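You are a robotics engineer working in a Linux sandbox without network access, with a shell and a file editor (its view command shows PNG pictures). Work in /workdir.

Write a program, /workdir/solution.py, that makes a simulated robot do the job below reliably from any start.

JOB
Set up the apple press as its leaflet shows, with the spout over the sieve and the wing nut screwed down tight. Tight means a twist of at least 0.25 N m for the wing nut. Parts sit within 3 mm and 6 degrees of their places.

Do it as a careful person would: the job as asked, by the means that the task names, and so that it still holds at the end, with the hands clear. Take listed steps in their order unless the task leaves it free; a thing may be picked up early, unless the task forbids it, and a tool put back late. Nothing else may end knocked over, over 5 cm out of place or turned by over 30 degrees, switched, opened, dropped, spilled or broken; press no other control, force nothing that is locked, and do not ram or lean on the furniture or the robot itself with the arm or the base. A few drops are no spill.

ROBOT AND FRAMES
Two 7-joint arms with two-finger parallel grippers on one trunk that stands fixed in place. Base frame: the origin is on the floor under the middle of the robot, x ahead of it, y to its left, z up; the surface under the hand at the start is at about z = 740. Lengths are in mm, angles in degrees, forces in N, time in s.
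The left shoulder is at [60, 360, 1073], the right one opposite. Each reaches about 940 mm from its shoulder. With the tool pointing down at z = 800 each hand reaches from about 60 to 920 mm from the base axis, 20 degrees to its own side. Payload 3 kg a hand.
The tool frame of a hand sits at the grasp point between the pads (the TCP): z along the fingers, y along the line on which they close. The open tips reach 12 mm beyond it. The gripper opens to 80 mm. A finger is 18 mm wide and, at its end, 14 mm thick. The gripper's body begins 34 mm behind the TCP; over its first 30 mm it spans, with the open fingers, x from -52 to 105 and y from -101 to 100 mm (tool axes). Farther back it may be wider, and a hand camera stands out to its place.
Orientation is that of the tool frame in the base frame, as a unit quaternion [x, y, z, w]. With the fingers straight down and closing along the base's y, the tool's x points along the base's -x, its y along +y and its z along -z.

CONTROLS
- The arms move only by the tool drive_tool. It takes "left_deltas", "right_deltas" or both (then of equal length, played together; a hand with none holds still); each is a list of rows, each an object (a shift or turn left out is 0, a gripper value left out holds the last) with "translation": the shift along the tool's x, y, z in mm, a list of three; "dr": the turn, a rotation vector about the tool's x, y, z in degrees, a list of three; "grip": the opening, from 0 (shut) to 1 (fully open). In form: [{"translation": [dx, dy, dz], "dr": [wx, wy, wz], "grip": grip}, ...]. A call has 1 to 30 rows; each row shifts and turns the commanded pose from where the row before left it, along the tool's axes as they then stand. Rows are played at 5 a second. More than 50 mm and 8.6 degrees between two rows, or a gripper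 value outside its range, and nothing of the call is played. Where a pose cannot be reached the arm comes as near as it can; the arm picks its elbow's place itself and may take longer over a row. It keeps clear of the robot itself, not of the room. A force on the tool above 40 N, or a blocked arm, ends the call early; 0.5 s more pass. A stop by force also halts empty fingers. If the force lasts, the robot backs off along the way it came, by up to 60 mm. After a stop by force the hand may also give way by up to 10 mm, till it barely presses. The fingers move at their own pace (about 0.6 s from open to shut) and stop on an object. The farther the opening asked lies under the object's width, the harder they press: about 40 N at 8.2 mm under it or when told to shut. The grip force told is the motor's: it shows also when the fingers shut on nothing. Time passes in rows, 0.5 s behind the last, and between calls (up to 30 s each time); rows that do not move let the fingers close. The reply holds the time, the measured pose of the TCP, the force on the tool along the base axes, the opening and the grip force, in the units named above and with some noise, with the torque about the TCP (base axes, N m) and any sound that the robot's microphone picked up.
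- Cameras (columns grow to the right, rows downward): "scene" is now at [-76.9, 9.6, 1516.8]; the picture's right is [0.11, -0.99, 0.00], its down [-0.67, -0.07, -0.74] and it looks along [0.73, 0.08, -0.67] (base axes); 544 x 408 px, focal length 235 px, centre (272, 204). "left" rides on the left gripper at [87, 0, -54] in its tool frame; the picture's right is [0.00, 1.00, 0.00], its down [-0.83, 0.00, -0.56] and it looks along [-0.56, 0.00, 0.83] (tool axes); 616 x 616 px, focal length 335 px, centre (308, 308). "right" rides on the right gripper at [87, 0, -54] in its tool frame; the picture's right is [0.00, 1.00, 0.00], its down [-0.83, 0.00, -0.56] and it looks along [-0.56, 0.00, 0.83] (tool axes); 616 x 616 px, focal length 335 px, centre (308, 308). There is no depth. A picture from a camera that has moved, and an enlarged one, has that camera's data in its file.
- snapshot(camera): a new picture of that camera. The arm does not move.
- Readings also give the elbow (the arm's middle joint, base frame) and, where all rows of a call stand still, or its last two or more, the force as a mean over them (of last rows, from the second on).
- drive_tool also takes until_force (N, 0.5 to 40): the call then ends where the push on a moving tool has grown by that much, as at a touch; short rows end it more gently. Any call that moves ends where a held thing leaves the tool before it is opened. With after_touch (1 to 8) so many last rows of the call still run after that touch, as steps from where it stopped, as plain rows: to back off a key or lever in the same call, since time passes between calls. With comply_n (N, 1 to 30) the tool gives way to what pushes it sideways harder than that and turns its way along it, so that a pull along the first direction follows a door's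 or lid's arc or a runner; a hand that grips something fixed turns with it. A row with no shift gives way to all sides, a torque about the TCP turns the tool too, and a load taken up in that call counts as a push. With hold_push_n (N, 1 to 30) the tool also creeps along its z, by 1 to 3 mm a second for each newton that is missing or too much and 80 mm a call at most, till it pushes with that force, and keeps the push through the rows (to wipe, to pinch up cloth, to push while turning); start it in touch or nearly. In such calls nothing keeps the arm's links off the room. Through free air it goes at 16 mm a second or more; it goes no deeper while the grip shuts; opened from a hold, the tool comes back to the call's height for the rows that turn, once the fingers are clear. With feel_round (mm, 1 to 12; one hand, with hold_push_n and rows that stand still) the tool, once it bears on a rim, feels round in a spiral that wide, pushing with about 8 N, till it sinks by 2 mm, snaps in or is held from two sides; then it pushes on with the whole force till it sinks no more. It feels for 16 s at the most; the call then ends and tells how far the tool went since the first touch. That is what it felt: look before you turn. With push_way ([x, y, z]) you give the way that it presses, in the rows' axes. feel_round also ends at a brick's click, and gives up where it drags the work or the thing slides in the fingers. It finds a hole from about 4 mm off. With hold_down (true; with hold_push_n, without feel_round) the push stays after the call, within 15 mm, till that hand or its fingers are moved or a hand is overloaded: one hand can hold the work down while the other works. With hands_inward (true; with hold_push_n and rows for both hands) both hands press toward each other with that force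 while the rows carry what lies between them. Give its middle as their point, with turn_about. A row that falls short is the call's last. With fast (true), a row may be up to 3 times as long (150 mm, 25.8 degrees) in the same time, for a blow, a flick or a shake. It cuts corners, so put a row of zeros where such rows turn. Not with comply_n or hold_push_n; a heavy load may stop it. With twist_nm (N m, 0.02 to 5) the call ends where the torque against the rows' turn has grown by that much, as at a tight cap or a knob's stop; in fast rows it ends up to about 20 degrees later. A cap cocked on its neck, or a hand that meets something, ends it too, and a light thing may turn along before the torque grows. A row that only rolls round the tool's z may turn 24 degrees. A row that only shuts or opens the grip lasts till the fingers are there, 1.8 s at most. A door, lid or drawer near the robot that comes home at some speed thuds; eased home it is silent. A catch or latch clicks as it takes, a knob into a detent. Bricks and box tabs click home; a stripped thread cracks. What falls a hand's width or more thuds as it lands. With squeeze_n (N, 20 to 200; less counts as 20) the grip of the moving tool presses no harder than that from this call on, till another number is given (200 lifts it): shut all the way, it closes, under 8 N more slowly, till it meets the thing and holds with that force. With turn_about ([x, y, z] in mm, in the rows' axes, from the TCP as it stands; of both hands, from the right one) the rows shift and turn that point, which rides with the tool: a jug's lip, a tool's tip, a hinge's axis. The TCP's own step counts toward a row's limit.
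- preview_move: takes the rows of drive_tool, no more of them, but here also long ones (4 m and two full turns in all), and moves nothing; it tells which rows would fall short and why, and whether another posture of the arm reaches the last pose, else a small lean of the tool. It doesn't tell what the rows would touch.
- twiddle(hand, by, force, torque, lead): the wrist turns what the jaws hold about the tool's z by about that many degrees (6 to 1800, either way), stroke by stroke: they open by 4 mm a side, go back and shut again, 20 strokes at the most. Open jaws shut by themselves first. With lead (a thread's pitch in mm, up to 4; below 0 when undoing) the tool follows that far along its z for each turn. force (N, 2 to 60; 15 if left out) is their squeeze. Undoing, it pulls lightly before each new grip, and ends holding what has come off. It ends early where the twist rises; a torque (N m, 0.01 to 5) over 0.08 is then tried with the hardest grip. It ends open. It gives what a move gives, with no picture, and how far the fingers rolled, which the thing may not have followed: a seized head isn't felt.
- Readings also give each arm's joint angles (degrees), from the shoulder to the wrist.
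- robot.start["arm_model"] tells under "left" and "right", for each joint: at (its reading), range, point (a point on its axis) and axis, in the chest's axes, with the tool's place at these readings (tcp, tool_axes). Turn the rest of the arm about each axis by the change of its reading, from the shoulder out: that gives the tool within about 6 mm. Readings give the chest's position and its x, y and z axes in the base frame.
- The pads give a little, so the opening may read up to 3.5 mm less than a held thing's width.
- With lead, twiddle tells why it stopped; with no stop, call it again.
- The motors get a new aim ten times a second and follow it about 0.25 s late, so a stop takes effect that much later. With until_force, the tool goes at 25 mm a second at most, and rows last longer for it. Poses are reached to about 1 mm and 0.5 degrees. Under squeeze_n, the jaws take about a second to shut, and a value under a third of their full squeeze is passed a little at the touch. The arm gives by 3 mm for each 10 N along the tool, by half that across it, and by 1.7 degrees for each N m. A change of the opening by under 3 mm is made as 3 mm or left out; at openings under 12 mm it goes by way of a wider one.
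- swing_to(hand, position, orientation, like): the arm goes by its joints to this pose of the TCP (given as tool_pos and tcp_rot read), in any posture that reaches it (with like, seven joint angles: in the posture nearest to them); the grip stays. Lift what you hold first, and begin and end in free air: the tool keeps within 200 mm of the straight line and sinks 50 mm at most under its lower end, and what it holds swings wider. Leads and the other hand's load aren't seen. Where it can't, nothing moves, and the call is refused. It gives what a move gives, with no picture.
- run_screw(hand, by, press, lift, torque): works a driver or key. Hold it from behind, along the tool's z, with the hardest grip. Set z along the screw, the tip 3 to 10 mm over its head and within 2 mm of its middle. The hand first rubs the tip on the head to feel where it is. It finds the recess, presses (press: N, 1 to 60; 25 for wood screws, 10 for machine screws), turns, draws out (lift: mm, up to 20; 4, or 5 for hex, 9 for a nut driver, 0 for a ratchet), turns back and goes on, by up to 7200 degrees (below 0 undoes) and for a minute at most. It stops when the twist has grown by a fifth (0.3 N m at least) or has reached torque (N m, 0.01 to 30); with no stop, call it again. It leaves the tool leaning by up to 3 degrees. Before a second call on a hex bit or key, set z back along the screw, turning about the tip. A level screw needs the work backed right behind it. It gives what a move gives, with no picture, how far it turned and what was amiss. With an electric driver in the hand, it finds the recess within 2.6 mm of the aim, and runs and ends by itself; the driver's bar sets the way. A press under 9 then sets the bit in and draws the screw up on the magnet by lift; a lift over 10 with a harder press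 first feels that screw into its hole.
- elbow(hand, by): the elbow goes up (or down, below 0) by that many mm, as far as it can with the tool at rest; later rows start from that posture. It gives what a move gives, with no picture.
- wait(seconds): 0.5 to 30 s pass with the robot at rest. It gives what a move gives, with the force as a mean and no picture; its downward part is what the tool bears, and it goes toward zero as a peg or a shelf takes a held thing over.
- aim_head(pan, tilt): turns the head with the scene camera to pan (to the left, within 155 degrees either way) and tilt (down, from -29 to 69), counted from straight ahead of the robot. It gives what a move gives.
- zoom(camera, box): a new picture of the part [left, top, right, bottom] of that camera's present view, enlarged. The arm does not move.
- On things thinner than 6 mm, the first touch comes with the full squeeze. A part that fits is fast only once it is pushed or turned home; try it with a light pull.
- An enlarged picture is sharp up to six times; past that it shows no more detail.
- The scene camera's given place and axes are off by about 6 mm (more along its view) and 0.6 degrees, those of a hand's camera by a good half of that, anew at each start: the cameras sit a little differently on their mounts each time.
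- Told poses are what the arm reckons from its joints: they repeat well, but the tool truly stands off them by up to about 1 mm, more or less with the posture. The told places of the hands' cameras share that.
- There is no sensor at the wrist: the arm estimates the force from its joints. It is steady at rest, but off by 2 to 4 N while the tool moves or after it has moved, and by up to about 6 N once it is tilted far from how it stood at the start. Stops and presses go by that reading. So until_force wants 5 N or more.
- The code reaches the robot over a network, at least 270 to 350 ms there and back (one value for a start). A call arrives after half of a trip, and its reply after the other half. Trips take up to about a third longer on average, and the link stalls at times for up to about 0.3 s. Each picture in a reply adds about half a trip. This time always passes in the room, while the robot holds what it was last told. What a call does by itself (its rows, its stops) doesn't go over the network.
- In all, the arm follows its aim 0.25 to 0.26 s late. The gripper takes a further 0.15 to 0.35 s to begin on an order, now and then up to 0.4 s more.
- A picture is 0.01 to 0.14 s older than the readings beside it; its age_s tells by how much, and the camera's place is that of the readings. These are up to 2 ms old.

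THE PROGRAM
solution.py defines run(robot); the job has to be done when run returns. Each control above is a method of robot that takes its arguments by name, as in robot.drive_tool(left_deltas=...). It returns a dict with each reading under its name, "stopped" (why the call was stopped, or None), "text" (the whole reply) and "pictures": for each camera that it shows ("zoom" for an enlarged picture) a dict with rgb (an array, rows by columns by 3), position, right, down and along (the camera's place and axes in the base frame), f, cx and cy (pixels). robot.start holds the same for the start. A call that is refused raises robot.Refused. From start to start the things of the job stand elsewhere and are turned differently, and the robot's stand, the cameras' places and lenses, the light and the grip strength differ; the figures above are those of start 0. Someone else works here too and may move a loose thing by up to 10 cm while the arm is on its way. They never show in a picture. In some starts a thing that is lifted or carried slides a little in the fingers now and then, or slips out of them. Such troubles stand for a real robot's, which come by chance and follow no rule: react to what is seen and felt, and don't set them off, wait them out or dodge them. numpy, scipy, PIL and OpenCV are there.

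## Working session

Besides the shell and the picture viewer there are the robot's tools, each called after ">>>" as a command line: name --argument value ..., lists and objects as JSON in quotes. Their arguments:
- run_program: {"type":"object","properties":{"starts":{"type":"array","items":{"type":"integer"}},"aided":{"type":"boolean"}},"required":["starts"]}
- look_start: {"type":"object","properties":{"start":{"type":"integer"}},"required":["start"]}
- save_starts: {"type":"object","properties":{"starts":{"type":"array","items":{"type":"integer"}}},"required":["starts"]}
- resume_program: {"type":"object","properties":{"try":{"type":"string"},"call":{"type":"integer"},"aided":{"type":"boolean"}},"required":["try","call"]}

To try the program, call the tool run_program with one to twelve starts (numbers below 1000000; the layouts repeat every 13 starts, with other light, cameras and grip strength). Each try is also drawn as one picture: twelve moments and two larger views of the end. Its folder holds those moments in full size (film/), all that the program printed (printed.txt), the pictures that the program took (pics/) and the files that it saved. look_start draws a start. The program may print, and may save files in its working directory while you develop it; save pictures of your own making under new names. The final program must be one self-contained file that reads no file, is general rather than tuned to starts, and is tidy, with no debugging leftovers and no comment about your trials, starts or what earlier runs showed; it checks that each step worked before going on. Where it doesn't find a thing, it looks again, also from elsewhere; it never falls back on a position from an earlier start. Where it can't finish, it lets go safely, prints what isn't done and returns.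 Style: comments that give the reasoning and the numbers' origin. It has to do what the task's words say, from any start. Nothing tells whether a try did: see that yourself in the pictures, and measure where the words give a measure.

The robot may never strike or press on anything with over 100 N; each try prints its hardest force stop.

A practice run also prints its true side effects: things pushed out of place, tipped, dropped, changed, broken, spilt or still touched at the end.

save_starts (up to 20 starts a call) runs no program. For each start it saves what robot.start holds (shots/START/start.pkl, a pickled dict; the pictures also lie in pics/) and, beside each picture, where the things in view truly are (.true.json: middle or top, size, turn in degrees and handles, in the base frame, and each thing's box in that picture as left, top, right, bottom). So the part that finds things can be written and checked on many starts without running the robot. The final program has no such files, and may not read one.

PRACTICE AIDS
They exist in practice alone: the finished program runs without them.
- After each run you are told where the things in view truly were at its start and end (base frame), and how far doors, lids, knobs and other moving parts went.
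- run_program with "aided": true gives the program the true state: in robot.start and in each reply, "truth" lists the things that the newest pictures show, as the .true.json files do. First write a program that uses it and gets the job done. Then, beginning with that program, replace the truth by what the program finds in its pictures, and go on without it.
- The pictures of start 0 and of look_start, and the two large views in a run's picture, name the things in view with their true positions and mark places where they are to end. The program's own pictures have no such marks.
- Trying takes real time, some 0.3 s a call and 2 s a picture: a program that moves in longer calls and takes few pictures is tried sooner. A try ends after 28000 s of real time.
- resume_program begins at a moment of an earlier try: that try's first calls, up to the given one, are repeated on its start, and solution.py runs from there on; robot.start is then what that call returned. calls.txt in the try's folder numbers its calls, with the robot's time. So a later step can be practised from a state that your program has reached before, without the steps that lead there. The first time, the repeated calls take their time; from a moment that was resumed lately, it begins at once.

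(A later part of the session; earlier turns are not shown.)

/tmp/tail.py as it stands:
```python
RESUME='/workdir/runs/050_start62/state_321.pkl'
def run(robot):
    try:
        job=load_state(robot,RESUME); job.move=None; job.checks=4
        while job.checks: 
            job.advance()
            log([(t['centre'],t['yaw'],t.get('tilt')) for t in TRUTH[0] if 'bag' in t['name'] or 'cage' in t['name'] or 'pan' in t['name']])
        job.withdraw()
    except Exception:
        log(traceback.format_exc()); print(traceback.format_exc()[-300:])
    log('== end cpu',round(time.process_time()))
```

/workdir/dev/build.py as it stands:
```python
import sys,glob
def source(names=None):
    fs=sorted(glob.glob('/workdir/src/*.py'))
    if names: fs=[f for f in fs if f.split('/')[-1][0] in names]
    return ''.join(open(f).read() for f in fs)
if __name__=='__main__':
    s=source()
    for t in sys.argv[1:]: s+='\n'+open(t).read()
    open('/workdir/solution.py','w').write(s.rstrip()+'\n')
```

```bash
cd /workdir && cat src/f_plan.py src/c_kinds.py
```

```text
# ======================================================================================
# Grasps, the leaflet's steps, and the choice of hand, grasp and route.
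# ======================================================================================
# `pose` is the tool's in the part's frame, `gap` the air beside each open finger.  The hand comes straight down,
# but for the last `back`, which it goes along its fingers.
Grasp = namedtuple("Grasp", "pose width gap cost back", defaults=[0.0])


def backed(T, back, lift=0.0):
    return raised(T @ shift(z=-back), lift)


def pinch(x, y, tips, angle, lean, width, cost=0.0, gap=5.0, floor=3.0):
    """A grasp from above with the pads' middle over (x, y) and the fingertips at the height `tips`, but their
    corners not under `floor`.  The camera is toward `angle`, and the hand leans away from it."""
    T = turn((angle - 180) * EZ) @ turn(lean * EY) @ DOWN
    tips = max(tips, floor + 8.75 * abs(T[2, 0]))  # a finger is 17.5 wide and reaches 12 beyond the TCP
    T[:3, 3] = x - 3 * T[0, 2], y - 3 * T[1, 2], tips - 12 * T[2, 2]
    return Grasp(T, width, gap, cost + (lean / 60) ** 2)


def opening_for(grasp):
    return min(grasp.width + 2 * grasp.gap, FULL_OPENING)


def grasps_of(kind):
    """The ways to hold a part.  Beside the spindle only some leave room for the gripper's body (202 long, 38 thick):
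    the planner finds out which.  Costly ones hold less well and serve to bring a part within reach."""
    leans, both = (-40, -30, -15, 0, 15, 25, 35, 45), (0, 180)
    if kind is BEAKER:
        return [pinch(0, 0, 35, 0, lean, 56) for lean in leans]
    if kind is SIEVE:  # by the collar, above the beaker's rim
        return [pinch(0, 0, 19.5, 0, lean, 58) for lean in leans]
    if kind is PLATE:
        return [pinch(0, 0, 0, 0, lean, 30, floor=9) for lean in leans]
    if kind is CAGE:  # by the wall; the body has to lean past the spindle and still clear the rim
        return [pinch(58.8, side * -2, 69, side * 90, lean, 8, gap=7) for side in (1, -1) for lean in (42, 48)]
    if kind is PAN:  # by the rim between the lugs; by the spout, its weight may turn it between the pads
        return [pinch(*arc(75.3, at, at, 1)[0], 0, at + side, lean, 3.3, gap=6, floor=6)
                for at in (70, 90, 110, 160, 180, 200, 250, 270, 290) for side in (90, -90) for lean in (0, 25, 40, 47)]
    if kind is BAG:  # from the flat side to the round one, or else by a tip, with one finger in the notch
        return ([pinch(x, 25.7, 0, angle, lean, 48, 0.01 * abs(x), floor=58)
                 for x in (-27, -23, 23, 27) for angle in both for lean in leans] +
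                [pinch(x, y, 54, side * 90, side * lean, 41.5, 3.0, gap=3.9)
                 for x in (-31.7, 31.7) for side in (1, -1) for lean, y in ((15, -5), (28, -5.5), (42, -6))])
    if kind is BOARD:  # by the batten, across or end to end
        return ([pinch(x, 29.25, 0, angle, lean, 16, 0.01 * abs(x), floor=16.5)
                 for x in (-24, 0, 24) for angle in both for lean in leans] +
                [pinch(0, 29.25, 0, angle, lean, 68, 0.2, floor=16.5) for angle in (90, -90) for lean in leans])
    if kind is BLOCK:
        return [pinch(x, 0, 0, 0, lean, 20, 0.01 * abs(x), gap=4.5) for x in (-32, -26, 0, 26, 32) for lean in leans]
    # The nut lies on its side.  A wing is taken from its sloping lower edge to the corner opposite (19.4 degrees
    # off the axis), which leaves the hole free.
    lying = [pinch(side * 30.7, 7.15, 6.5, angle + side * 19.4, lean, 27) for side in (1, -1) for angle in both for lean in leans]
    return [grasp._replace(pose=inv(NUT.rest) @ grasp.pose) for grasp in lying]


def spare_grasps_of(kind):
    """Grasps from all sides, for a part that has fallen over."""
    def all_round(point, axis, width, gap=4.0):
        closing = pose_of([np.roll(axis, -1), axis, np.roll(axis, 1)], point)
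        return [Grasp(closing @ turn(angle * EY) @ turn(roll * EZ) @ shift(z=-3), width, gap, 1.0, 45.0)
                for angle in range(0, 360, 15) for roll in ((0, 180) if kind.period else (0,))]

    lines = {
        BEAKER.name: [((0, 0, z), EY, 56) for z in (15, 25, 35)],
        SIEVE.name: [((0, 0, 22), EY, 58), ((0, 0, 3), EY, 47)],
        PAN.name: [((89, 0, z), EY, 24) for z in (7, 15)] + [((x, y, 14), axis, 3.3, 6.0) for x, y, axis in
                                                             ((0, 75.3, EY), (0, -75.3, EY), (-75.3, 0, EX))],
        CAGE.name: [((58.8, 0, z), EX, 8) for z in (6, 74)],
        BAG.name: [((x, 25.7, z), EY, 48) for x in (-25, 25) for z in (14, 36, 58)] +
                  [((0, y, 36), EZ, 72) for y in (22, 38)],
        BOARD.name: [((x, 25, 7), EY, 48) for x in (-25, 25)] + [((x, y, 7), EZ, 14) for x, y in ((-44, 10), (0, 48), (44, 10))] +
                    [((x, 29.25, 25), EY, 16) for x in (-24, 24)] + [((0, y, 25.7), EX, 68) for y in (21, 37.5)],
        BLOCK.name: [((x, 0, 10), axis, 20) for x in (0, 32) for axis in (EY, EZ)],
        PLATE.name: [((0, 0, 2.5), EY, 76, 2.0), ((0, 0, 14), EY, 30), ((28, 0, 3), EZ, 6)],
        NUT.name: [((0, 0, z), EY, 30) for z in (12, 22)] + [((x, 0, 27), EY, 7.2) for x in (-31, 31)] + 
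                  [((0, 0, -2), EX, 30), ((0, 0, 15), EZ, 30)],
    }
    return [grasp for line in lines[kind.name] for grasp in all_round(*line)]


def presses_at(tops, pose):
    """The shut fingers just over these points, to shove a part at this pose where no grasp fits."""
    leans = [(0, 0), *itertools.product((20, 32, 44), (0, -30, 30)), *itertools.product((20, 32), (-60, 60)), (20, 90), (20, -90)]
    presses = []
    for top, angle, (lean, roll) in itertools.product(tops, range(0, 360, 15), leans):
        T = turn(angle * EZ) @ turn(lean * EY) @ DOWN @ turn(roll * EZ)
        lowest = np.r_[-np.sign(T[2, :2].round(6)) * (8.75, 14), 12]  # the fingertips' face, edge or corner that touches
        T[:3, 3] = top + 2 * EZ - apply(T, lowest)
        presses.append(Grasp(inv(pose) @ T, 0, 0, (lean / 60) ** 2 + abs(roll) / 60))
    return presses


# The leaflet's steps, part by part.  `place` is in the stand's frame; the heights add up from the parts' sizes.  `entry`
# is how far above its place a part is still clear of what it has to go into, `over` of everything.  A bag ends 8 below
# the cage's rim, where no finger fits, and so slides the last `drop` by itself.  The nut slips 9 onto the spindle
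# before its thread takes.
Step = namedtuple("Step", "kind place entry over drop")
STEPS = (
    Step(BEAKER, shift(RING_X, 0, 18), 11, 70, 0),
    Step(SIEVE, shift(RING_X, 0, 49.7), 23, 55, 0),
    Step(PAN, flat_pose(0, 0, 80, 180), 192, 215, 0),
    Step(CAGE, shift(z=83.3), 25, 212, 0),
    *(Step(BAG, flat_pose(0, 0, 83.3, yaw), 86, 212, 25) for yaw in (90, -90)),
    *(Step(BOARD, flat_pose(0, 0, 155.2, yaw), 20, 140, 0) for yaw in (90, -90)),
    *(Step(BLOCK, shift(0, y, 187.2), 8, 108, 0) for y in (23, -23)),
    *(Step(BLOCK, flat_pose(x, 0, 207.2, 90), 8, 88, 0) for x in (23, -23)),
    Step(PLATE, shift(z=227.2), 44, 68, 0),
    Step(NUT, shift(z=257), 15, 39, 0),
)
LOOK_HEIGHT = 90.0  # from so far above its grasp, the hand's camera has a whole part in view
BACK_OFF = 50.0  # a hand that points sideways leaves a part backward, by so much


class Thing:
    def __init__(self, kind, pose=None):
        self.kind, self.pose = kind, pose

    @property
    def points(self):
        return apply(self.pose, self.kind.shape.skin)

    @property
    def middle(self):
        return apply(self.pose, self.kind.shape.middle)

    @property
    def fallen(self):
        return slant(self.kind, self.pose) > FALLEN


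def over_table(T, boxes):
    """How high each of these boxes, in the frame T, is above the table."""
    return (boxes * T[2, :3]).min(1).sum(1) + T[2, 3] - TABLE_Z


class Room:
    """What is in the way, as points, and the cells of the table top."""

    def __init__(self, points, top=None):
        self.points, self.tree, self.top = points, cKDTree(points), top

    @cached_property
    def edge_map(self):
        return CELL * (ndimage.distance_transform_edt(np.pad(self.top, 1))[1:-1, 1:-1] - ndimage.distance_transform_edt(~self.top))

    def inside_edge(self, points):
        """How far inside the table's edge the points are."""
        cells = (points[:, :2] - (AREA[0][0], AREA[1][0])) / CELL
        return ndimage.map_coordinates(self.edge_map, cells.T, order=1, mode="nearest")

    def around_hand(self, T, opening):
        """The air (mm) around the fingers and around the rest of the gripper."""
        boxes = hand_boxes(opening)
        near = self.points[self.tree.query_ball_point(apply(T, (15, 0, -50)), 175)]
        local = apply(inv(T), near)[:, None]
        air = norm(np.maximum(np.maximum(boxes[:, 0] - local, local - boxes[:, 1]), 0)).min(0, initial=60.0)
        air = np.minimum(air, over_table(T, boxes))
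        return air[6:].min(), air[:6].min()

    def air_on_way(self, T, grasp, lift):
        """The least air around the fingers and the gripper on the way to this grasp at T from `lift` above,
        or None if it is too little."""
        way = [backed(T, back) for back in np.arange(0, grasp.back, 10)]
        way += [backed(T, grasp.back, height) for height in [h for h in (0, 12, 30, 55, 85, 120, 160) if h < lift] + [lift]]
        fingers, body = np.inf, np.inf
        for pose in way:
            fingers, body = np.minimum((fingers, body), self.around_hand(pose, opening_for(grasp)))
            if fingers < 0.8 or body < 3:
                return None
        return fingers, body

    def around_arm(self, arm, q):
        middles, radii = arm.spheres(q)
        return (np.minimum(self.tree.query(middles)[0], middles[..., 2] - TABLE_Z) - radii).min(1)

    def around_points(self, points):
        return min(self.tree.query(points, distance_upper_bound=60)[0].min(), points[:, 2].min() - TABLE_Z)


def clear_of(kind, grasps):
    """Those grasps with which the hand can come straight down on a resting part without touching it."""
    rest = raised(kind.rest, TABLE_Z)
    room = Room(apply(rest, kind.shape.skin))
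    return [grasp for grasp in grasps if room.air_on_way(rest @ grasp.pose, grasp, LOOK_HEIGHT)]


GRASPS = {kind.name: clear_of(kind, grasps_of(kind)) for kind in PARTS}
# The hold in a bag's notch is too shallow to pull on.
ALL_GRASPS = {kind.name: [grasp for grasp in GRASPS[kind.name] if grasp.cost < 3] + spare_grasps_of(kind) for kind in PARTS}
PRESSES = {BLOCK.name: presses_at([(0, 0, 20), (32, 0, 20)], BLOCK.rest),
           BOARD.name: presses_at([(0, 29.25, 32), (-40, 12, 14), (40, 12, 14), (0, 46, 14)], BOARD.rest),
           NUT.name: presses_at([(0, 0, 30)], NUT.rest),
           BAG.name: presses_at([(0, 34, 72)], BAG.rest)}


def turns_of(kind, pose):
    """The poses, turned about its own axis, at which a part looks and serves as at this one."""
    if kind is NUT:
        angles = np.arange(0, 360, 15) if np.array_equal(pose[2, :3].round(3), EZ) else [0]
    else:
        angles = np.arange(0, 360, kind.period or 15)
    return [pose @ turn(angle * EZ) for angle in angles]


def rate_grasps(arm, grasps, poses, lift, room):
    """For each grasp: the least cost of having the hand on a part at one of these poses, and up to `lift` above it
    (inf if it can't be had), and the pose at which that cost is met."""
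    tools = np.array(poses)[None] @ np.array([grasp.pose for grasp in grasps])[:, None]
    above = raised(tools @ np.array([shift(z=-grasp.back) for grasp in grasps])[:, None], lift)
    costs = np.full(tools.shape[:2], np.inf)
    # The lower the hand is, the less it can lean before the gripper's body lies on the table.
    likely = tools[..., 2, 2] < np.interp(tools[..., 2, 3] - TABLE_Z, (30, 150), (-0.49, 0.3))
    likely &= (norm(tools[..., :2, 3] - arm.shoulder[:2]) < 930) & (arm.sign * tools[..., 1, 3] > -280)  # off the other hand
    if likely.any():
        stages = [tools[likely], above[likely]]
        if stages[0][:, 2, 2].max() > -0.49:
            stages.append(stages[1] @ shift(z=-BACK_OFF))
        q, strain = arm.chain.postures(np.concatenate(stages))
        low, high = np.split(q, len(stages))[:2]
        air = np.min([room.around_arm(arm, low + wrap(high - low) * part) for part in (0, 0.5, 1)], 0)
        costs[likely] = strain.reshape(len(stages), -1).max(0) + np.where(air < arm.margin, np.inf, 2 * np.maximum(0, 1 - air / 50) ** 2)
    best, best_pose = np.full(len(grasps), np.inf), [poses[0]] * len(grasps)
    for i, grasp in enumerate(grasps):
        for j in np.argsort(costs[i]):
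            if costs[i, j] >= best[i]:
                break
            air = room.air_on_way(tools[i, j], grasp, lift)
            cost = costs[i, j] + max(0, 1 - air[0] / 3) ** 2 + 2 * max(0, 1 - air[1] / 16) ** 2 if air else np.inf
            if cost < best[i]:
                best[i], best_pose[i] = cost, poses[j]
    return best, best_pose


def sweep(A, B, laps=0, bow=(0.0, 0.0, 0.0)):
    """Poses from A to B, a row apart, off the straight line by `bow` in the middle.
    What turns about the vertical does so the short way round, plus `laps`."""
    quaternion = Rotation.from_matrix((B @ inv(A))[:3, :3]).as_quat()
    twist = wrap(2 * np.degrees(np.arctan2(quaternion[2], quaternion[3]))) + 360 * laps
    swing, move, bow = rotvec_of(turn(-twist * EZ) @ B @ inv(A)), B[:3, 3] - A[:3, 3], np.array(bow)
    count = int(max(np.hypot(twist, norm(swing)) / 7.9, np.hypot(norm(move), np.pi * norm(bow)) / 40)) + 1
    poses = []
    for part in np.arange(1, count + 1) / count:
        T = turn(part * twist * EZ) @ turn(part * swing) @ A
        T[:3, 3] = A[:3, 3] + part * move + np.sin(np.pi * part) * bow
        poses.append(T)
    return poses


def find_route(arm, start, q7, goal, opening, room, load=None):
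    """Poses that take the hand up, across and down to the goal, or None.  `load` are the points of a held part in
    the tool's frame."""
    def air_at(T):
        return min(*room.around_hand(T, opening), np.inf if load is None else room.around_points(apply(T, load)))

    def roomy(T, ends):
        """The way across keeps 22 mm of air, since the arm lags and cuts corners; toward a tighter end, down to 8."""
        return air_at(T) > min(22, *(max(8, air - 1) + 0.15 * norm(difference(T, end) * (1, 1, 1, 2, 2, 2)) for end, air in ends))

    def cost(way):
        """Low and short ways come first, and those from which a load that slips would stay on the table."""
        height, bow = way
        risk = 0.0
        if load is not None:
            parts, (a, b) = np.linspace(0, 1, 9)[:, None], (apply(T, load.mean(0)) for T in (start, goal))
            inside = room.inside_edge(a + parts * (b - a) + np.sin(np.pi * parts) * bow)
            risk = np.maximum(np.minimum(120, inside[0] + parts[:, 0] * (inside[-1] - inside[0])) - inside, 0).max()
        return height + 0.6 * norm(bow) + bow[2] / 4 + 8 * risk

    heights = {max(TABLE_Z + z, min(start[2, 3], goal[2, 3])) for z in (0, 95, 130, 190, 260, 330, 400)}
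    # A bow toward the shoulder gets round the spindle and keeps a leaning hand within reach; one upward gets over it.
    inward = unit((arm.shoulder - (start + goal)[:3, 3] / 2) * (1, 1, 0))
    aside = unit(np.cross(EZ, goal[:3, 3] - start[:3, 3]))
    bows = [pull * inward + hump * EZ for pull in (0, 130, 260) for hump in (0, 90)] + [by * aside for by in (-160, -80, 80, 160)]
    for height, bow in sorted(itertools.product(heights, bows), key=cost):
        A, B = (raised(T, max(0.0, height - T[2, 3])) for T in (start, goal))
        ends = [(T, air_at(T)) for T in (A, B)]
        for laps in (0, -1, 1) if min(air for _, air in ends) > 8 else ():
            up, across, down = sweep(start, A), sweep(A, B, laps, bow), sweep(B, goal)
            if not all(roomy(T, ends) for T in across) or not all(min(room.around_hand(T, opening)) > 0.5 for T in down):
                continue
            way = up + across + down
            q, strain = arm.chain.postures(np.array(way))
            q[:, 6] = np.unwrap(np.r_[q7, q[:, 6]], period=360)[1:]
            if q[len(up):, 6].min() < arm.chain.low[6] + 6 or q[len(up):, 6].max() > arm.chain.high[6] - 6:
                continue
            smooth = np.abs(np.diff(q, axis=0)).max() < 40
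            if smooth and np.isfinite(strain[len(up):]).all() and room.around_arm(arm, q[len(up):]).min() > arm.margin - 5:
                return way
            break
    return None
# A kind of thing.  `rest` is its pose when it lies on the table, `period` the turn after which it looks the
# same (0: round).  `colour` bounds its redness, blueness and lightness (logarithms, against the table's green);
# that colour is looked for in the level cut at the height `cut`.
Kind = namedtuple("Kind", "name count shape rest period colour cut")
BROWN = ((0.33, -0.32, -0.7), (0.62, 0.0, 0.6))
RED = ((0.58, -0.02, -0.8), (1.5, 0.3, 0.6))
STAND = Kind("stand", 1, stand_shape(), SAME, 360, BROWN, 15)
PAN = Kind("drip pan", 1, pan_shape(), SAME, 360, RED, 12)
CAGE = Kind("cage", 1, cage_shape(), SAME, 18, ((0.17, -0.35, -0.8), (0.46, 0.0, 0.8)), 45)
BAG = Kind("pulp bag", 2, bag_shape(), SAME, 360, ((0.09, -0.18, 0.1), (0.29, 0.2, 1.2)), 45)
BOARD = Kind("half-moon board", 2, board_shape(), SAME, 360, BROWN, 10)
BLOCK = Kind("block", 4, block_shape(), SAME, 180, ((0.17, -0.3, -0.1), (0.39, 0.04, 0.9)), 12)
PLATE = Kind("pressure plate", 1, plate_shape(), SAME, 0, ((0.08, 0.1, -1.2), (0.22, 0.27, -0.05)), 5)
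NUT = Kind("wing nut", 1, nut_shape(), shift(z=15) @ turn(-90 * EX) @ shift(z=-20), 360, RED, 15)
SIEVE = Kind("sieve", 1, sieve_shape(), SAME, 0, ((0.08, -1.2, -0.3), (0.4, -0.2, 0.9)), 23)
BEAKER = Kind("beaker", 1, beaker_shape(), SAME, 0, ((-0.06, 0.035, 0.08), (0.14, 0.2, 0.8)), 4)
# Large things come first, so that a piece of one isn't taken for a small thing of the same colour.
PARTS = (PAN, CAGE, BAG, BOARD, BLOCK, PLATE, NUT, SIEVE, BEAKER)
TABLE_COLOUR = ((-0.08, -0.05, -0.9), (0.085, 0.075, 0.4))
LEAFLET_COLOUR = ((0.06, -0.05, -0.1), (0.26, 0.2, 1.3))
LEAFLET_SHAPE = Shape().solid(np.array([(-96.5, 0), (96.5, 0), (0, 265)]), -210, 210, turn(90 * EX))  # a tent of card


def lean_of(kind, T):
    """By how much a thing is tilted from the way it rests on the table."""
    return tilt_of(T @ inv(kind.rest))


def righted(kind, T):
    """Of the poses in which a thing looks as at T, the one that is tilted least."""
    flips = {BLOCK.name: [angle * EX for angle in (90, 180, 270)], CAGE.name: [180 * EX], NUT.name: [180 * EZ]}
    about = shift(*kind.shape.middle)
    alike = [T] + [T @ about @ turn(flip) @ inv(about) for flip in flips.get(kind.name, ())]
    return min(alike, key=lambda pose: lean_of(kind, pose))


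def slant(kind, T):
    """How far a thing is from resting as it should."""
    return lean_of(kind, righted(kind, T))


FALLEN = 25.0  # a thing that slants by more has fallen over; the nut rocks by 16 between its wings
TIPS = np.array([SAME] + [turn((x, y, 0)) for x, y in arc(3.0, count=72)])


def toppled(kind, T):
    """The attitude that a thing tips into from T: it goes the way that lowers its centre most."""
    points = kind.shape.skin - kind.shape.skin.mean(0)
    for _ in range(40):
        tries = TIPS @ T
        T = tries[(points @ tries[:, 2, :3].T).min(0).argmax()]
    return T
```

```bash
cd /workdir && cat dev/mk.sh && cat dev/x_one.py dev/x_t.py && cat dev/x_log.py && sed -n 295,325p runs/050_start62/calls.txt | cut -c1-200
```

```text
#!/bin/bash
# mk.sh tail [run call]
cd /workdir; cp dev/$1.py /tmp/tail.py
if [ -n "$2" ]; then f=$(ls /workdir/runs/$2*/state_$3.pkl); sed -i "s#^RESUME=None#RESUME='$f'#" /tmp/tail.py; fi
python3 dev/build.py dev/x_log.py /tmp/tail.py && python3 -m pyflakes solution.py 2>/dev/null | grep -v redefinition; python3 -c "import ast;ast.parse(open('solution.py').read())"
RESUME=None
class Done(Exception): pass
_acc=Job.accept
def accept(self,*a):
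    r=_acc(self,*a)
    if r: raise Done()
    return r
Job.accept=accept
def run(robot):
    try:
        job=load_state(robot,RESUME); job.assemble(); job.withdraw()
    except Done: log('== done one')
    except Exception:
        log(traceback.format_exc()); print(traceback.format_exc()[-300:])
    log('== end cpu',round(time.process_time()))
RESUME=None
def run(robot):
    try:
        job=load_state(robot,RESUME); job.move=None; job.checks=4
        while job.checks: 
            job.advance()
            log([(t['centre'],t['yaw'],t.get('tilt')) for t in TRUTH[0] if 'bag' in t['name'] or 'cage' in t['name'] or 'pan' in t['name']])
        job.withdraw()
    except Exception:
        log(traceback.format_exc()); print(traceback.format_exc()[-300:])
    log('== end cpu',round(time.process_time()))
import re,pickle,time,os,traceback
np.set_printoptions(precision=2,suppress=True,linewidth=200)
LOG=open('log.txt','w'); NCALL=[0]; JOB=[None]; TRUTH=[None]; os.makedirs('fits',exist_ok=True)
def log(*a): print(*a,file=LOG,flush=True)
_call=Link.call
def call(self,control,**k):
    r=_call(self,control,**k); NCALL[0]+=1
    side='left' if ('left_deltas' in k or 'left' in (k.get('camera'),k.get('hand'))) else 'right'
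    for p in r.get('pictures',{}).values(): p['_n']=NCALL[0]
    if r.get('truth') and control in('snapshot','zoom'): TRUTH[0]=r['truth']; pickle.dump(r['truth'],open(f'fits/{NCALL[0]:04d}_truth.pkl','wb'))
    if control in('snapshot','zoom'): log(f"{NCALL[0]:4d} {control} {side} {k.get('box','')}"); return r
    o={a:b for a,b in k.items() if not a.endswith('deltas')}; R=self.readings
    log(f"{NCALL[0]:4d} t={R['clock']:.0f} {control[:5]} {side[0]} n={len(k.get(side+'_deltas',[]))} {o or ''} p={R[side+'_tool_pos']} F={R[side+'_wrist_force']} M={R[side+'_ft_torque']} o={R[side+'_opening']} g={R[side+'_grasp_force']} q7={R[side+'_joint angles'][6]} q={R[side+'_joint angles'][:3]}",'STOP '+r['stopped'][:70] if r.get('stopped') else '',['sound '+l for l in r['text'].split('\n') if re.search('sound|thud|heard|click|crack',l)] or '')
    return r
Link.call=call
ALLK={k.name:k for k in (STAND,)+PARTS}
_fit=fit
def fit(shape,T,views,spread,others=(),frame=None,**k):
    X,share=_fit(shape,T,views,spread,others,frame,**k)
    name=[n for n,kk in ALLK.items() if kk.shape is shape]; name=name[0].split()[-1] if name else 'x'
    if len(views)==1:
        F=SAME if frame is None else frame; d=difference(X,T); d=np.r_[d[:3]@F[:3,:3],d[3:]@F[:3,:3]]
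        log(f"     fit {name} share={share:.2f} d={d} at={X[:3,3]} yaw={yaw_of(X):.1f} tilt={tilt_of(X):.1f}")
        v=views[0]; im=np.clip(v.rgb-25,0,255).astype(np.uint8).copy()
        P,n,w,dr=outline(shape,X,v,others)
        for p,ww in zip(v.project(P),w): cv2.circle(im,tuple((p*16).astype(int)),12,(0,255,255) if ww>0.41 else (255,0,255),-1,cv2.LINE_AA,4)
        tag=f'fits/{NCALL[0]:04d}_{name}'; tag+='b' if os.path.exists(tag+'.jpg') else ''
        if NCALL[0]>43:
            cv2.imwrite(tag+'.jpg',im[::-1,::-1,::-1])
            pickle.dump(dict(pose=v.pose,f=v.f,centre=v.centre,free=np.packbits(v.free),X=X,T=T,frame=frame,share=share,others=[([n for n,kk in ALLK.items() if kk.shape is sh][0],P) for sh,P in others],pic=getattr(v,'pic',None)),open(tag+'.pkl','wb'))
    return X,share
def save_state(job):
    st=dict(things=[(t.kind.name,t.pose) for t in job.things],built=[job.things.index(t) for t in job.built],move=job.move and (job.arms.index(job.move.arm),job.things.index(job.move.thing)),top=job.top,clutter=job.clutter,
        arms=[(a.mount,a.offset,a.stand,job.things.index(a.held) if a.held else None,a.grasp and tuple(a.grasp),a.grip) for a in job.arms],
        start=job.link.robot.start if False else START[0],readings={k:v for k,v in job.link.readings.items() if k not in('pictures','truth')},n=NCALL[0])
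    pickle.dump(st,open(f'state_{NCALL[0]}.pkl','wb')); log('STATE',NCALL[0])
START=[None]
class Shim:
    def __init__(s,robot,start): s._r=robot; s.start=start
    def __getattr__(s,n): return getattr(s._r,n)
def load_state(robot,path):
    st=pickle.load(open(path,'rb')); START[0]=st['start']; NCALL[0]=st['n']
    job=Job(Shim(robot,st['start'])); job.link.readings.update(st['readings']); job.link.readings.update({k:v for k,v in robot.start.items() if k!='pictures'})
    job.things=[Thing(ALLK[n],T) for n,T in st['things']]; job.built=[job.things[k] for k in st['built']]
    if st['move']: job.move=Move(0,job.arms[st['move'][0]],job.things[st['move'][1]],None,None,None)
    job.stand=job.things[0]; job.top,job.clutter=st['top'],st['clutter']
    for a,(m,o,s,h,g,gr) in zip(job.arms,st['arms']):
        a.mount,a.offset,a.stand,a.grip=m,o,s,gr; a.held=None if h is None else job.things[h]; a.grasp=g and Grasp(*g)
    return job
def wrap_method(name,before=None):
    f=getattr(Job,name)
    def g(self,*a,**k):
        if START[0] is None:
            START[0]=dict(self.link.robot.start); START[0]['pictures']={c:{**p,'rgb':np.zeros(p['rgb'].shape[:2]+(0,),np.uint8)} for c,p in START[0]['pictures'].items()}
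        if before: before(self,*a,**k)
        try: return f(self,*a,**k)
        except Trouble as e:
            if not hasattr(e,'seen'): e.seen=1; log('TROUBLE',name,e)
            raise
    setattr(Job,name,g)
def gidx(m):
    for L in (ALL_GRASPS,PRESSES):
        for i,g in enumerate(L.get(m.thing.kind.name,())):
            if g is m.grasp: return i
def lm(tag): return lambda s,m,*a,**k: log(f"== {tag} {m.thing.kind.name} {m.arm.side} g{gidx(m)} cost={m.cost:.1f} from {m.source[:3,3]} yaw {yaw_of(m.source):.0f} to {m.goal[:3,3]} yaw {yaw_of(m.goal):.0f} cpu={time.process_time():.0f}")
wrap_method('advance',lambda s,*a: save_state(s))
wrap_method('take',lm('take')); wrap_method('drag',lm('drag'))
wrap_method('put',lambda s,arm,goal,*a: log('== put',goal[:3,3],round(yaw_of(goal),1)))
wrap_method('survey'); wrap_method('search',lambda s,t,*a: log('== search',t.kind.name))
_calibrate=calibrate
def calibrate(*a):
    r=_calibrate(*a); log('calib',difference(r[0],CAMERA),r[1][:3,3],yaw_of(r[1]),r[2]); return r

_drive=Arm.drive
def drive(self,poses,*a,**k):
    r=_drive(self,poses,*a,**k)
    if len(poses) and not r: log('     err',difference(self.pose,poses[-1]).round(1))
    return r
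Arm.drive=drive

NPIC={}
_vi=View.__init__
def vi(self,picture,*a,**k):
    _vi(self,picture,*a,**k); self.pic=picture.get('_n'); self.raw=picture['rgb']
View.__init__=vi
wrap_method('screw',lambda s: (save_state(s),log('== screw')))
wrap_method('recover',lambda s: (save_state(s),log('== recover'))); wrap_method('inspect',lambda s: log('== inspect')); wrap_method('lay_down',lambda s,*a: log('== lay_down'))

_inp=Job.in_place
def in_place(self,arm,pose,step):
    if pose is None: log('!! verdict',step.kind.name,'not seen'); return False
    r=_inp(self,arm,pose,step); miss=inv(arm.stand@step.place)@pose; m=step.kind.shape.middle
    log('!! verdict' if not r else '   verdict',step.kind.name,r,(apply(miss,m)-m).round(1),round(wrap(yaw_of(miss),step.kind.period or 1),1),round(tilt_of(miss),1)); return r
Job.in_place=in_place
_ff=find_fallen
def find_fallen(kind,views,spot,known,tilts):
    t=time.process_time(); r=_ff(kind,views,spot,known,tilts)
    log('!! fallen',kind.name,tilts[0],None if r[0] is None else (apply(r[0],kind.shape.middle),round(lean_of(kind,r[0]))),round(r[1],2),f'{time.process_time()-t:.0f}s'); return r
def dumpviews(views): return [(np.clip(v.raw,0,255),v.pose,v.f,v.centre,np.packbits(v.free)) for v in views]
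_fa=Scene.find_at
def find_at(self,kind,spot,views,last):
    pickle.dump(dict(kind=kind.name,last=last,spot=spot,built=[0]*len(self.built),known=[(t.kind.name,t.pose) for t in self.things if t.pose is not None],truth=TRUTH[0],
        views=dumpviews(views)),open(f'find_{NCALL[0]}.pkl','wb'))
    r=_fa(self,kind,spot,views,last); log('!! find_at',kind.name,r is not None and (apply(r,kind.shape.middle),round(lean_of(kind,r)))); return r
Scene.find_at=find_at
_la=Scene.look_around; LAST=[None]
def look_around(self,*a): LAST[0]=_la(self,*a); return LAST[0]
Scene.look_around=look_around
_cf=Scene.confirm
def confirm(self,thing,pose):
    known=[(t.kind.name,t.pose) for t in self.things if t.pose is not None]; r=_cf(self,thing,pose); kind=thing.kind
    pickle.dump(dict(kind=kind.name,last=pose,spot=apply(pose,kind.shape.middle),known=known,truth=TRUTH[0],views=dumpviews(LAST[0][1])),open(f'conf_{NCALL[0]}.pkl','wb'))
    tr=[t for t in TRUTH[0] or [] if kind.name.split()[-1] in t['name']]; tr=tr and min(tr,key=lambda t:norm(t['centre']-apply(pose,kind.shape.middle)))
    log('!! confirm',kind.name,bool(r) and (thing.middle,round(lean_of(kind,thing.pose)),thing.pose[2,:3]),'truth',tr and (tr['centre'],tr.get('tilt'))); return r
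Scene.confirm=confirm
wrap_method('true_up',lambda s,*a: log('== true_up'))
_cl=clutter
def clutter(views,top,known):
    r=_cl(views,top,known); log('!! clutter',len(r),int((norm(r[:,:2]-known[0][1][:2,3])<170).sum())); return r
_sth=Scene.still_there
def still_there(self,thing,views):
    r=_sth(self,thing,views)
    if not r: log('!! not there',thing.kind.name,thing.middle)
    return r
Scene.still_there=still_there
wrap_method('follow_stand',lambda s,p: log('!! follow_stand',difference(p@s.stand.pose,s.stand.pose)))
_sn=Job.see_nut
def see_nut(self,*a):
    r=_sn(self,*a); log('   nut height',round(r,1)); return r
Job.see_nut=see_nut
_mf=Job.misfit
def _tu(s):
    pass
_tu0=Job.true_up
def true_up(self):
    def mf(arm,pose,step):
        r=_mf(arm,pose,step); miss=inv(arm.stand@step.place)@pose; m=step.kind.shape.middle; seen[step.kind.name+str(id(step)%97)]=f"{(apply(miss,m)-m).round(1)} {wrap(yaw_of(miss),step.kind.period):.1f} {r:.2f}"; return r
    seen={}; self.misfit=mf
    try: _tu0(self)
    finally: del self.misfit; log('!! trued',seen,'checks',self.checks)
Job.true_up=true_up
295 779.6 s drive_tool
296 781.0 s wait
297 781.3 s zoom
298 788.6 s drive_tool
299 790.5 s drive_tool
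300 792.6 s elbow
301 794.0 s wait
302 794.3 s zoom
303 801.9 s drive_tool
304 807.1 s swing_to
305 813.8 s drive_tool
306 814.2 s snapshot
307 818.8 s drive_tool
308 819.9 s drive_tool
309 822.2 s drive_tool
310 822.5 s snapshot
311 824.9 s drive_tool
312 831.2 s drive_tool
313 831.5 s snapshot
314 838.1 s drive_tool
315 838.5 s snapshot
316 840.1 s drive_tool
317 842.5 s drive_tool
318 844.7 s drive_tool
319 846.4 s drive_tool
320 855.7 s drive_tool
321 856.1 s snapshot
322 862.1 s drive_tool
323 866.9 s drive_tool
324 867.3 s snapshot
325 871.8 s drive_tool
```

```bash
cd /workdir && cat src/e_arm.py src/b_shapes.py
```

```text
# ======================================================================================
# The arms.
# ======================================================================================
DOWN = pose_of([-EX, EY, -EZ])  # the tool with its fingers straight down, closing along y
CAMERA = pose_of([EY, (-0.8269, 0, -0.5624), (-0.5624, 0, 0.8269)], (86.6, 0, -53.5))  # as told, in the tool's frame
FULL_OPENING = 80.0
ARM_MARGIN = 10.0  # of air around the balls that stand for the arm, which are on the generous side


def hand_boxes(opening):
    """The gripper as boxes (low and high corner) in the tool's frame: the task's figures, refined by pictures."""
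    boxes = [((-19, -101, -50), (19, 101, -34)), ((-25, -101, -75), (25, 101, -50)),  # the body, wider farther back
             ((-31, -101, -108), (31, 101, -75)), ((-53, -17, -87), (-18, 17, -46)),  # and the box on its side
             ((74, -14, -86), (110, 14, -49)), ((18, -7, -86), (74, 7, -56))]  # the camera and its stalk
    for sign in (1, -1):  # each finger: its end, and the root that slants outward
        for half_width, inner, outer, z0, z1 in ((8.75, 0, 14, -6, 12), (10.5, 1, 20, -20, -6), (10.5, 1, 26, -34, -20)):
            y0, y1 = sorted((sign * (opening / 2 + inner), sign * (opening / 2 + outer)))
            boxes.append(((-half_width, y0, z0), (half_width, y1, z1)))
    return np.array(boxes, float)


def hand_view(picture, tool, mount, opening):
    """The view of a hand camera.  Its own fingers and the body's lower end hide a part of it."""
    return View(picture, tool @ mount, hand_boxes(opening)[[0, 6, 7, 8, 9, 10, 11]] + [[-1.2], [1.2]], mount)


class Chain:
    """An arm's joints, for many postures at once."""

    def __init__(self, model, chest):
        self.told = np.array(model["at"], float)
        self.low, self.high = np.array(model["range"], float).T
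        self.points = apply(chest, model["point"])
        self.axes = unit(np.array(model["axis"]) @ chest[:3, :3].T)
        self.tool = chest @ pose_of(model["tool_axes"], model["tcp"])

    def forward(self, q):
        """Each joint's point and axis, and the tool's pose."""
        angles = np.radians(q - self.told)[:, :, None, None]
        T, points, axes = np.tile(SAME, (len(q), 1, 1)), [], []
        for k, (point, axis) in enumerate(zip(self.points, self.axes)):
            points.append(T[:, :3, :3] @ point + T[:, :3, 3])
            axes.append(T[:, :3, :3] @ axis)
            K = np.array([[0, -axis[2], axis[1]], [axis[2], 0, -axis[0]], [-axis[1], axis[0], 0]])
            joint = np.tile(SAME, (len(q), 1, 1))
            joint[:, :3, :3] += np.sin(angles[:, k]) * K + (1 - np.cos(angles[:, k])) * (K @ K)
            joint[:, :3, 3] = point - joint[:, :3, :3] @ point
            T = T @ joint
        return np.stack(points, 1), np.stack(axes, 1), T @ self.tool

    def solve(self, poses, q, rounds):
        """Damped least squares from the postures q on, with a weak pull toward the elbow standing up.
        The last joint is left unbounded.  Returns the postures and how far (mm) each still falls short."""
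        lever = 250.0  # mm that weigh as much as a radian
        for _ in range(rounds + 1):
            points, axes, tool = self.forward(q)
            error = np.c_[(poses - tool)[:, :3, 3] / lever, np.radians(rotvec_of(poses @ inv(tool)))]
            J = np.concatenate([np.cross(axes, tool[:, None, :3, 3] - points) / lever, axes], 2)
            pull = -np.radians(q) * (0, 0, 0.1, 0, 0.05, 0, 0)
            rest = error - np.einsum("nji,nj->ni", J, pull)
            step = pull + (J @ np.linalg.solve(J.transpose(0, 2, 1) @ J + 1e-3 * np.eye(6), rest[..., None]))[..., 0]
            q = q + np.degrees(step * np.minimum(1, 0.4 / np.maximum(np.abs(step).max(1, keepdims=True), 1e-9)))
            q[:, :6] = np.clip(q[:, :6], self.low[:6] + 3, self.high[:6] - 3)
        return q, norm(error) * lever

    def postures(self, poses):
        """The posture that the robot will about take at each pose, and how strained it is (inf: out of reach)."""
        def heading_of(v):
            return np.degrees(np.arctan2(v[..., 1], v[..., 0]))

        # The search starts from the told posture, swung toward the pose and rolled like it.
        q = np.tile(self.told, (len(poses), 1))
        swing = heading_of(poses[:, :3, 3] - self.points[0]) - heading_of(self.tool[:3, 3] - self.points[0])
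        q[:, 0] += swing * np.sign(self.axes[0, 2])
        quaternion = Rotation.from_matrix((poses @ inv(self.tool))[:, :3, :3]).as_quat()
        q[:, 6] += (2 * np.degrees(np.arctan2(quaternion[:, 2], quaternion[:, 3])) - swing) * np.sign(self.axes[6, 2])
        q, short = self.solve(poses, q, 22)
        middle = (self.low[6] + self.high[6]) / 2
        q[:, 6] = wrap(q[:, 6] - middle) + middle
        room = np.minimum(q - self.low, self.high - q)
        room[:, 3] = np.minimum(room[:, 3], q[:, 3] - 27)  # at 27 degrees the elbow is straight
        strain = (np.maximum(0, 1 - room / 40) ** 2).sum(1) * 2 + (q[:, 4] / 120) ** 2 + ((q[:, 6] - middle) / 400) ** 2
        return q, np.where((short < 1.5) & (room.min(1) > 6) & (room[:, 6] > 12), strain, np.inf)


class Trouble(Exception):
    """Something is not as planned: look again and plan anew."""


class Link:
    """The robot, with its latest readings."""

    def __init__(self, robot):
        self.robot = robot
        self.readings = dict(robot.start)

    def call(self, control, **arguments):
        try:
            reply = getattr(self.robot, control)(**arguments)
        except self.robot.Refused as refusal:
            raise Trouble(f"the robot refused {control}: {refusal}") from refusal
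        self.readings.update(reply)
        return reply


class Arm:
    def __init__(self, link, side):
        self.link, self.side = link, side
        self.sign = 1 if side == "left" else -1
        start = link.robot.start
        self.chain = Chain(start["arm_model"][side], pose_of(start["chest axes"], start["chest position"]))
        self.shoulder = self.chain.points[0]
        self.home = shift(430, self.sign * 490, 1110) @ DOWN  # above all things, and out of the other arm's way
        self.margin = ARM_MARGIN
        self.mount, self.offset = CAMERA, np.zeros(3)  # the camera on the hand; its told place against the tool's
        self.stand = None  # the stand's pose as this arm reckons it
        self.held = self.grasp = self.grip = None  # the thing in the hand, how it was taken, its pose in the tool's frame

    def reading(self, name):
        return np.array(self.link.readings[f"{self.side}_{name}"], float)

    @property
    def pose(self):
        return pose_of(Rotation.from_quat(self.reading("tcp_rot")).as_matrix().T, self.reading("tool_pos"))

    @property
    def opening(self):
        return float(self.reading("opening"))

    @property
    def holding(self):
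        """Whether the thing is still between the fingers.  The pads give by up to 3.5 mm."""
        return self.opening > max(self.grasp.width - 6, 0.8)

    @property
    def free_roll(self):
        """How far the last joint lets the hand turn clockwise and back, with 14 degrees to spare."""
        q7 = self.reading("joint angles")[6]
        room = self.chain.high[6] - q7 - 14, q7 - self.chain.low[6] - 14
        return room if self.chain.axes[6] @ self.chain.tool[:3, 2] > 0 else room[::-1]

    def spheres(self, q):
        """The arm from the gripper's neck to the elbow as balls: their middles for each posture, and their radii.
        The forearm's bar and the wrist's lobe stand out toward the robot's middle."""
        points, axes, tool = self.chain.forward(q)
        neck = [(0, 0, -150), (0, 0, -200), (0, 0, -245), (55, 0, -125), (-55, 0, -125)]
        wrist, back, inward = points[:, 4], self.sign * axes[:, 4], -self.sign * axes[:, 5]
        forearm = [(0, 0), (0, 75), (60, 85), (120, 80), (170, 10), (240, 0), (310, 0)]
        middles = [tool[:, :3, :3] @ p + tool[:, :3, 3] for p in neck]
        middles += [wrist + a * back + b * inward for a, b in forearm] + [points[:, 3]]
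        return np.stack(middles, 1), np.array([48, 48, 48, 28, 28, 60, 58, 42, 42, 62, 62, 62, 78])

    def drive(self, poses, speed=45.0, spin=8.0, opening=None, rest=0, **options):
        """Goes through the poses, by at most speed mm and spin degrees a row, then stands still for rest rows.
        Returns why the robot stopped early, or None."""
        rows, last = [], self.pose
        for goal in poses:
            start, step = last, difference(goal, last)
            count = int(max(1, np.ceil(norm(step[:3]) / speed), np.ceil(norm(step[3:]) / spin)))
            for k in range(1, count + 1):
                here = nudged(start, step * k / count)
                delta, last = inv(last) @ here, here
                rows.append({"translation": delta[:3, 3].tolist(), "dr": rotvec_of(delta).tolist()})
        return self.play(rows, opening, rest, **options)

    @property
    def drift(self):
        """Wide turns of the hand let the shoulder drift from the posture that the plans reckon with: by so many degrees."""
        return np.abs(self.reading("joint angles") - self.planned_posture())[:3].max()

    def planned_posture(self):
        return self.chain.postures(self.pose[None])[0][0]

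    def raise_elbow(self):
        sunk = self.chain.forward(self.planned_posture()[None])[0][0, 3, 2] - self.reading("elbow")[2]
        if sunk > 15:
            self.link.call("elbow", hand=self.side, by=float(sunk))

    def regain_posture(self):
        """The hand may stray by 200 mm meanwhile, so this is done at home alone."""
        try:
            self.link.call("swing_to", hand=self.side, position=self.reading("tool_pos").tolist(),
                           orientation=self.reading("tcp_rot").tolist(), like=self.planned_posture().tolist())
        except Trouble:
            self.raise_elbow()

    def roll(self, angle, spin=24.0, **options):
        """Turns the hand about its own z: clockwise, seen from above."""
        count = int(abs(angle) / spin) + 1
        return self.play([{"dr": [0.0, 0.0, angle / count]} for _ in range(count)], **options)

    def play(self, rows, opening=None, rest=0, **options):
        rows = rows + [{"translation": [0.0, 0.0, 0.0]} for _ in range(rest)]
        if opening is not None:
            rows[0]["grip"] = float(np.clip(opening / FULL_OPENING, 0, 1))
        for first in range(0, len(rows), 30):  # a call takes 30 rows
            stopped = self.link.call("drive_tool", **{f"{self.side}_deltas": rows[first:first + 30]}, **options)["stopped"]
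            if self.held and not self.holding:
                raise Trouble(f"a {self.held.kind.name} slipped out of the fingers")
            if stopped:
                return stopped
        return None


# ======================================================================================
# The things.  All sizes were measured in enlarged pictures of the hand cameras.
# Each part's origin is on its bottom, on the line where the spindle will be.
# ======================================================================================
TABLE_Z = 740.0
TIP_Z = 266.0  # the spindle's tip above the table
STITCH = 135 / 11.5  # degrees from one zigzag of a bag's seam to the next
RING_X = -102.8  # the beaker's ring; the stand's x axis runs from it to the spindle


def stand_shape():
    s = Shape().solid(rectangle(-150, 90, -85, 85), 0, 18).solid(arc(45), 18, 73).solid(arc(57.75), 73.2, 80)
    s.solid(arc(6, count=8), 80, TIP_Z).rod(6, 100, 190, step=5)
    for p, q, normal in (((-134, -83), (74, -83), -EY), ((-134, 83), (74, 83), EY),
                         ((-148, -69), (-148, 69), -EX), ((88, -69), (88, 69), EX)):
        s.line((*p, 16), (*q, 16), EZ, normal, 2, step=6).line((*p, 5.6), (*q, 5.6), -EZ, normal, 2, step=9)
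    s.circle(57.75, 80, step=4).circle(57.75, 73.2, up=-1, step=6)
    ring = dict(T=shift(RING_X), step=5)
    s.circle(28.75, 23.2, out=-1, **ring).circle(32, 23.2, **ring)
    return s.circle(32, 18, up=-1, **ring).circle(28.75, 18, up=-1, out=-1, **ring)


def beaker_shape():
    s = Shape().tube(25.7, 28, 0, 50).solid(arc(26), 0, 3.5).circle(28, 50).circle(25.7, 50, out=-1).circle(28, 3.5, step=5)
    s.rod(28, 4, 46, step=8)
    s.solids = []  # glass hides nothing
    return s


def sieve_shape():
    s = Shape().tube(21, 29, 17.5, 27).solid(arc(23.5), 0, 17.5).rod(23.5, 2, 12)
    return s.circle(29, 25.8).circle(29, 17.5, up=-1).circle(21, 24.7, out=-1).circle(23.5, 0, up=-1, step=5)


def pan_shape():
    """The spout points along x."""
    s = Shape().tube(73.5, 76.7, 0, 20.8, 9, 351, 20).solid(arc(75), 0, 3.2).solid(arc(9, count=12), 0, 22.4)
    wall = dict(start=12, end=348, step=5)
    s.circle(76.9, 20.5, rounding=1.5, **wall).circle(73.4, 20.8, out=-1, **wall)
    s.circle(76.6, 0, up=-1, rounding=1.2, **wall).circle(73.4, 3.1, up=-1, out=-1, **wall)
    s.circle(9.2, 22.5, rounding=1.2).circle(6.2, 22.4, out=-1, step=2).circle(9.2, 3.1, up=-1, step=2).rod(9.2, 5, 21, step=4)
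    s.solid(rectangle(74, 98.5, -12, 12), 0, 3.2).line((98, -12, 0.3), (98, 12, 0.3), -EZ, EX, step=1.5)
    for sign in (1, -1):
        s.solid(rectangle(74, 98.5, sign * 10.5 - 1.5, sign * 10.5 + 1.5), 0, 21)
        for y, outward in ((sign * 12, sign * EY), (sign * 9, -sign * EY)):
            s.line((77, y, 21), (98.5, y, 21), EZ, outward, step=2).line((98.5, y, 3), (98.5, y, 21), EX, outward, step=2)
        s.line((77, sign * 12, 0.6), (98.5, sign * 12, 0.6), -EZ, sign * EY)
    lug = np.array([(64.3, 3), (73.5, 3), (73.5, 13), (67.3, 13), (64.3, 6.5)])
    for angle in (45, 135, 225, 315):  # the lugs that centre the cage
        s.slab(lug, -4, 4, 0, turn(angle * EZ) @ turn(90 * EX), step=2)
    return s


def cage_shape():
    s = Shape()
    for angle in range(0, 360, 18):
        s.slab(rectangle(55, 62, -7.7, 7.7), 0, 80, 1.0, turn(angle * EZ), bottom=False, step=4)
    # The slats' upright edges lie too close together to tell apart; their tops and the hoops remain.
    s.edges = s.edges[np.abs(s.edges[:, 5]) < 0.5]
    for z in (8.5, 19, 60.5, 72):
        radial = np.c_[arc(1.0, count=50), np.zeros(50)]
        s.edge(63.4 * radial + z * EZ, np.cross(EZ, radial), radial, radial)
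    return s


def bag_shape():
    """Half a round, bulging along y.  The cloth has lumps of a millimetre, so the exact place comes from
    the red zigzag seam on top."""
    s = Shape().tube(13, 52.5, 0, 72, 2, 178, 8).rod(52.3, 5, 67, 4, 9, 171)
    s.solids = Shape().tube(15, 49.5, 3, 69, 6, 174, 6).solids
    for z, up in ((72, 1), (0, -1)):
        s.circle(52.2, z, up, 1, 5, 12, 168, step=4).circle(12, z, up, -1, 5, 50, 130, step=2)
        for sign in (1, -1):
            s.line((sign * 17, 7, z - 5 * up), (sign * 46, 7, z - 5 * up), up * EZ, -EY, 5, step=4)
    for sign in (1, -1):
        s.line((sign * 46.7, 6.7, 5), (sign * 46.7, 6.7, 67), sign * EX, -EY, 5, step=4)
    seam = np.c_[arc(1.0, 22.5, 157.5, 24) * np.tile([[34], [30]], (12, 1)), np.full(24, 72)]
    for p, q in zip(seam, seam[1:]):
        s.line(p, q, EZ, EZ, step=1.5, drawn=True)
    return s


def board_shape():
    """Half a round, bulging along y, with a batten on top."""
    s = Shape().tube(7.5, 53.8, 0, 14, 1, 179, 8).slab(rectangle(-34, 34, 21.2, 37.3), 10, 32, 1.8, bottom=False)
    s.circle(53.8, 13.7, start=5, end=175).circle(53.8, 0, up=-1, start=5, end=175, step=5)
    s.circle(7.1, 13.7, out=-1, start=20, end=160, step=2)
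    for sign in (1, -1):
        s.line((sign * 9, 0.9, 13.7), (sign * 53, 0.9, 13.7), EZ, -EY).line((sign * 9, 1.2, 0), (sign * 53, 1.2, 0), -EZ, -EY)
    return s


def block_shape():
    return Shape().slab(rectangle(-42, 42, -10, 10), 0, 20, 1.35, step=2.5)


def plate_shape():
    s = Shape().solid(arc(38), 0, 5).solid(arc(15, count=16), 0, 18.5).solid(arc(13.5, count=16), 0, 20)
    s.circle(38, 5).circle(36, 7, step=6).circle(38, 0, up=-1).circle(15.8, 18.9, step=2)
    return s.circle(6.6, 20, out=-1, step=1.5)


def nut_shape():
    """The wings spread along x."""
    s = Shape().solid(arc(15, count=16), 0, 30).circle(14.7, 0, up=-1, step=2).circle(13.8, 29.8, step=2).rod(15, 0, 7)
    wing = np.array([(14, 6.9), (40, 16), (40, 40), (26.2, 40), (14, 29.1)])
    for angle in (0, 180):
        s.slab(wing, -3.6, 3.6, 1.0, turn(angle * EZ) @ turn(90 * EX), step=2.5)
    s.edges = s.edges[(norm(s.edges[:, :2]) > 16.5) | (s.edges[:, 12] != 1.0)]  # the wings' roots are in the hub
    return s
```

```bash
cd /workdir && bash dev/mk.sh x_one 050_start62 302
```

```text
(no output)
```

>>> resume_program --try "050_start62" --call 302 --aided true

```text
start 62: the program ran to its end; ended at 855 s after 18 calls; force stops 0; side effects: none; picture: runs/053_start62/film.png
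truly, at the start (base frame, mm): press stand middle [577.0, 53.0, 873.0], turned -86.0 degrees; juice beaker middle [505.0, 498.0, 765.0], turned 88.0 degrees; juice sieve middle [542.0, 291.0, 753.0], turned -93.0 degrees; drip pan middle [785.0, 258.0, 751.0], turned -94.0 degrees; slatted cage middle [791.0, -158.0, 780.0], turned 42.0 degrees; apple pulp bag middle [619.0, 197.0, 776.0], turned -177.0 degrees; half-moon board middle [671.0, -472.0, 756.0], turned -176.0 degrees; apple pulp bag middle [754.0, 433.0, 776.0], turned 110.0 degrees; half-moon board middle [775.0, -357.0, 756.0], turned 101.0 degrees; pressing block middle [493.0, -146.0, 750.0], turned -85.0 degrees; pressing block middle [454.0, -254.0, 750.0], turned -81.0 degrees; pressing block middle [587.0, -174.0, 750.0], turned 134.0 degrees; pressing block middle [609.0, -285.0, 750.0], turned 115.0 degrees; pressure plate middle [511.0, -379.0, 750.0], turned 161.0 degrees; wing nut middle [583.0, 457.0, 755.0], turned 90.0 degrees; press leaflet middle [1007.0, -11.0, 873.0], turned -91.0 degrees
truly, at the end (base frame, mm): press stand middle [577.0, 53.0, 873.0], turned -86.0 degrees; juice beaker middle [504.0, 48.0, 783.0], turned -43.0 degrees; juice sieve middle [503.0, 49.0, 803.0], turned -68.0 degrees; drip pan middle [595.0, 55.0, 831.0], turned -86.0 degrees; slatted cage middle [608.0, 55.0, 863.0], turned 41.0 degrees; apple pulp bag middle [638.0, 56.0, 859.0], turned -88.0 degrees; half-moon board middle [671.0, -472.0, 756.0], turned -176.0 degrees; apple pulp bag middle [579.0, 53.0, 859.0], turned 93.0 degrees; half-moon board middle [775.0, -357.0, 756.0], turned 101.0 degrees; pressing block middle [493.0, -146.0, 750.0], turned -85.0 degrees; pressing block middle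 [454.0, -254.0, 750.0], turned -81.0 degrees; pressing block middle [587.0, -174.0, 750.0], turned 134.0 degrees; pressing block middle [609.0, -285.0, 750.0], turned 115.0 degrees; pressure plate middle [511.0, -379.0, 750.0], turned 161.0 degrees; wing nut middle [583.0, 457.0, 755.0], turned 90.0 degrees
```

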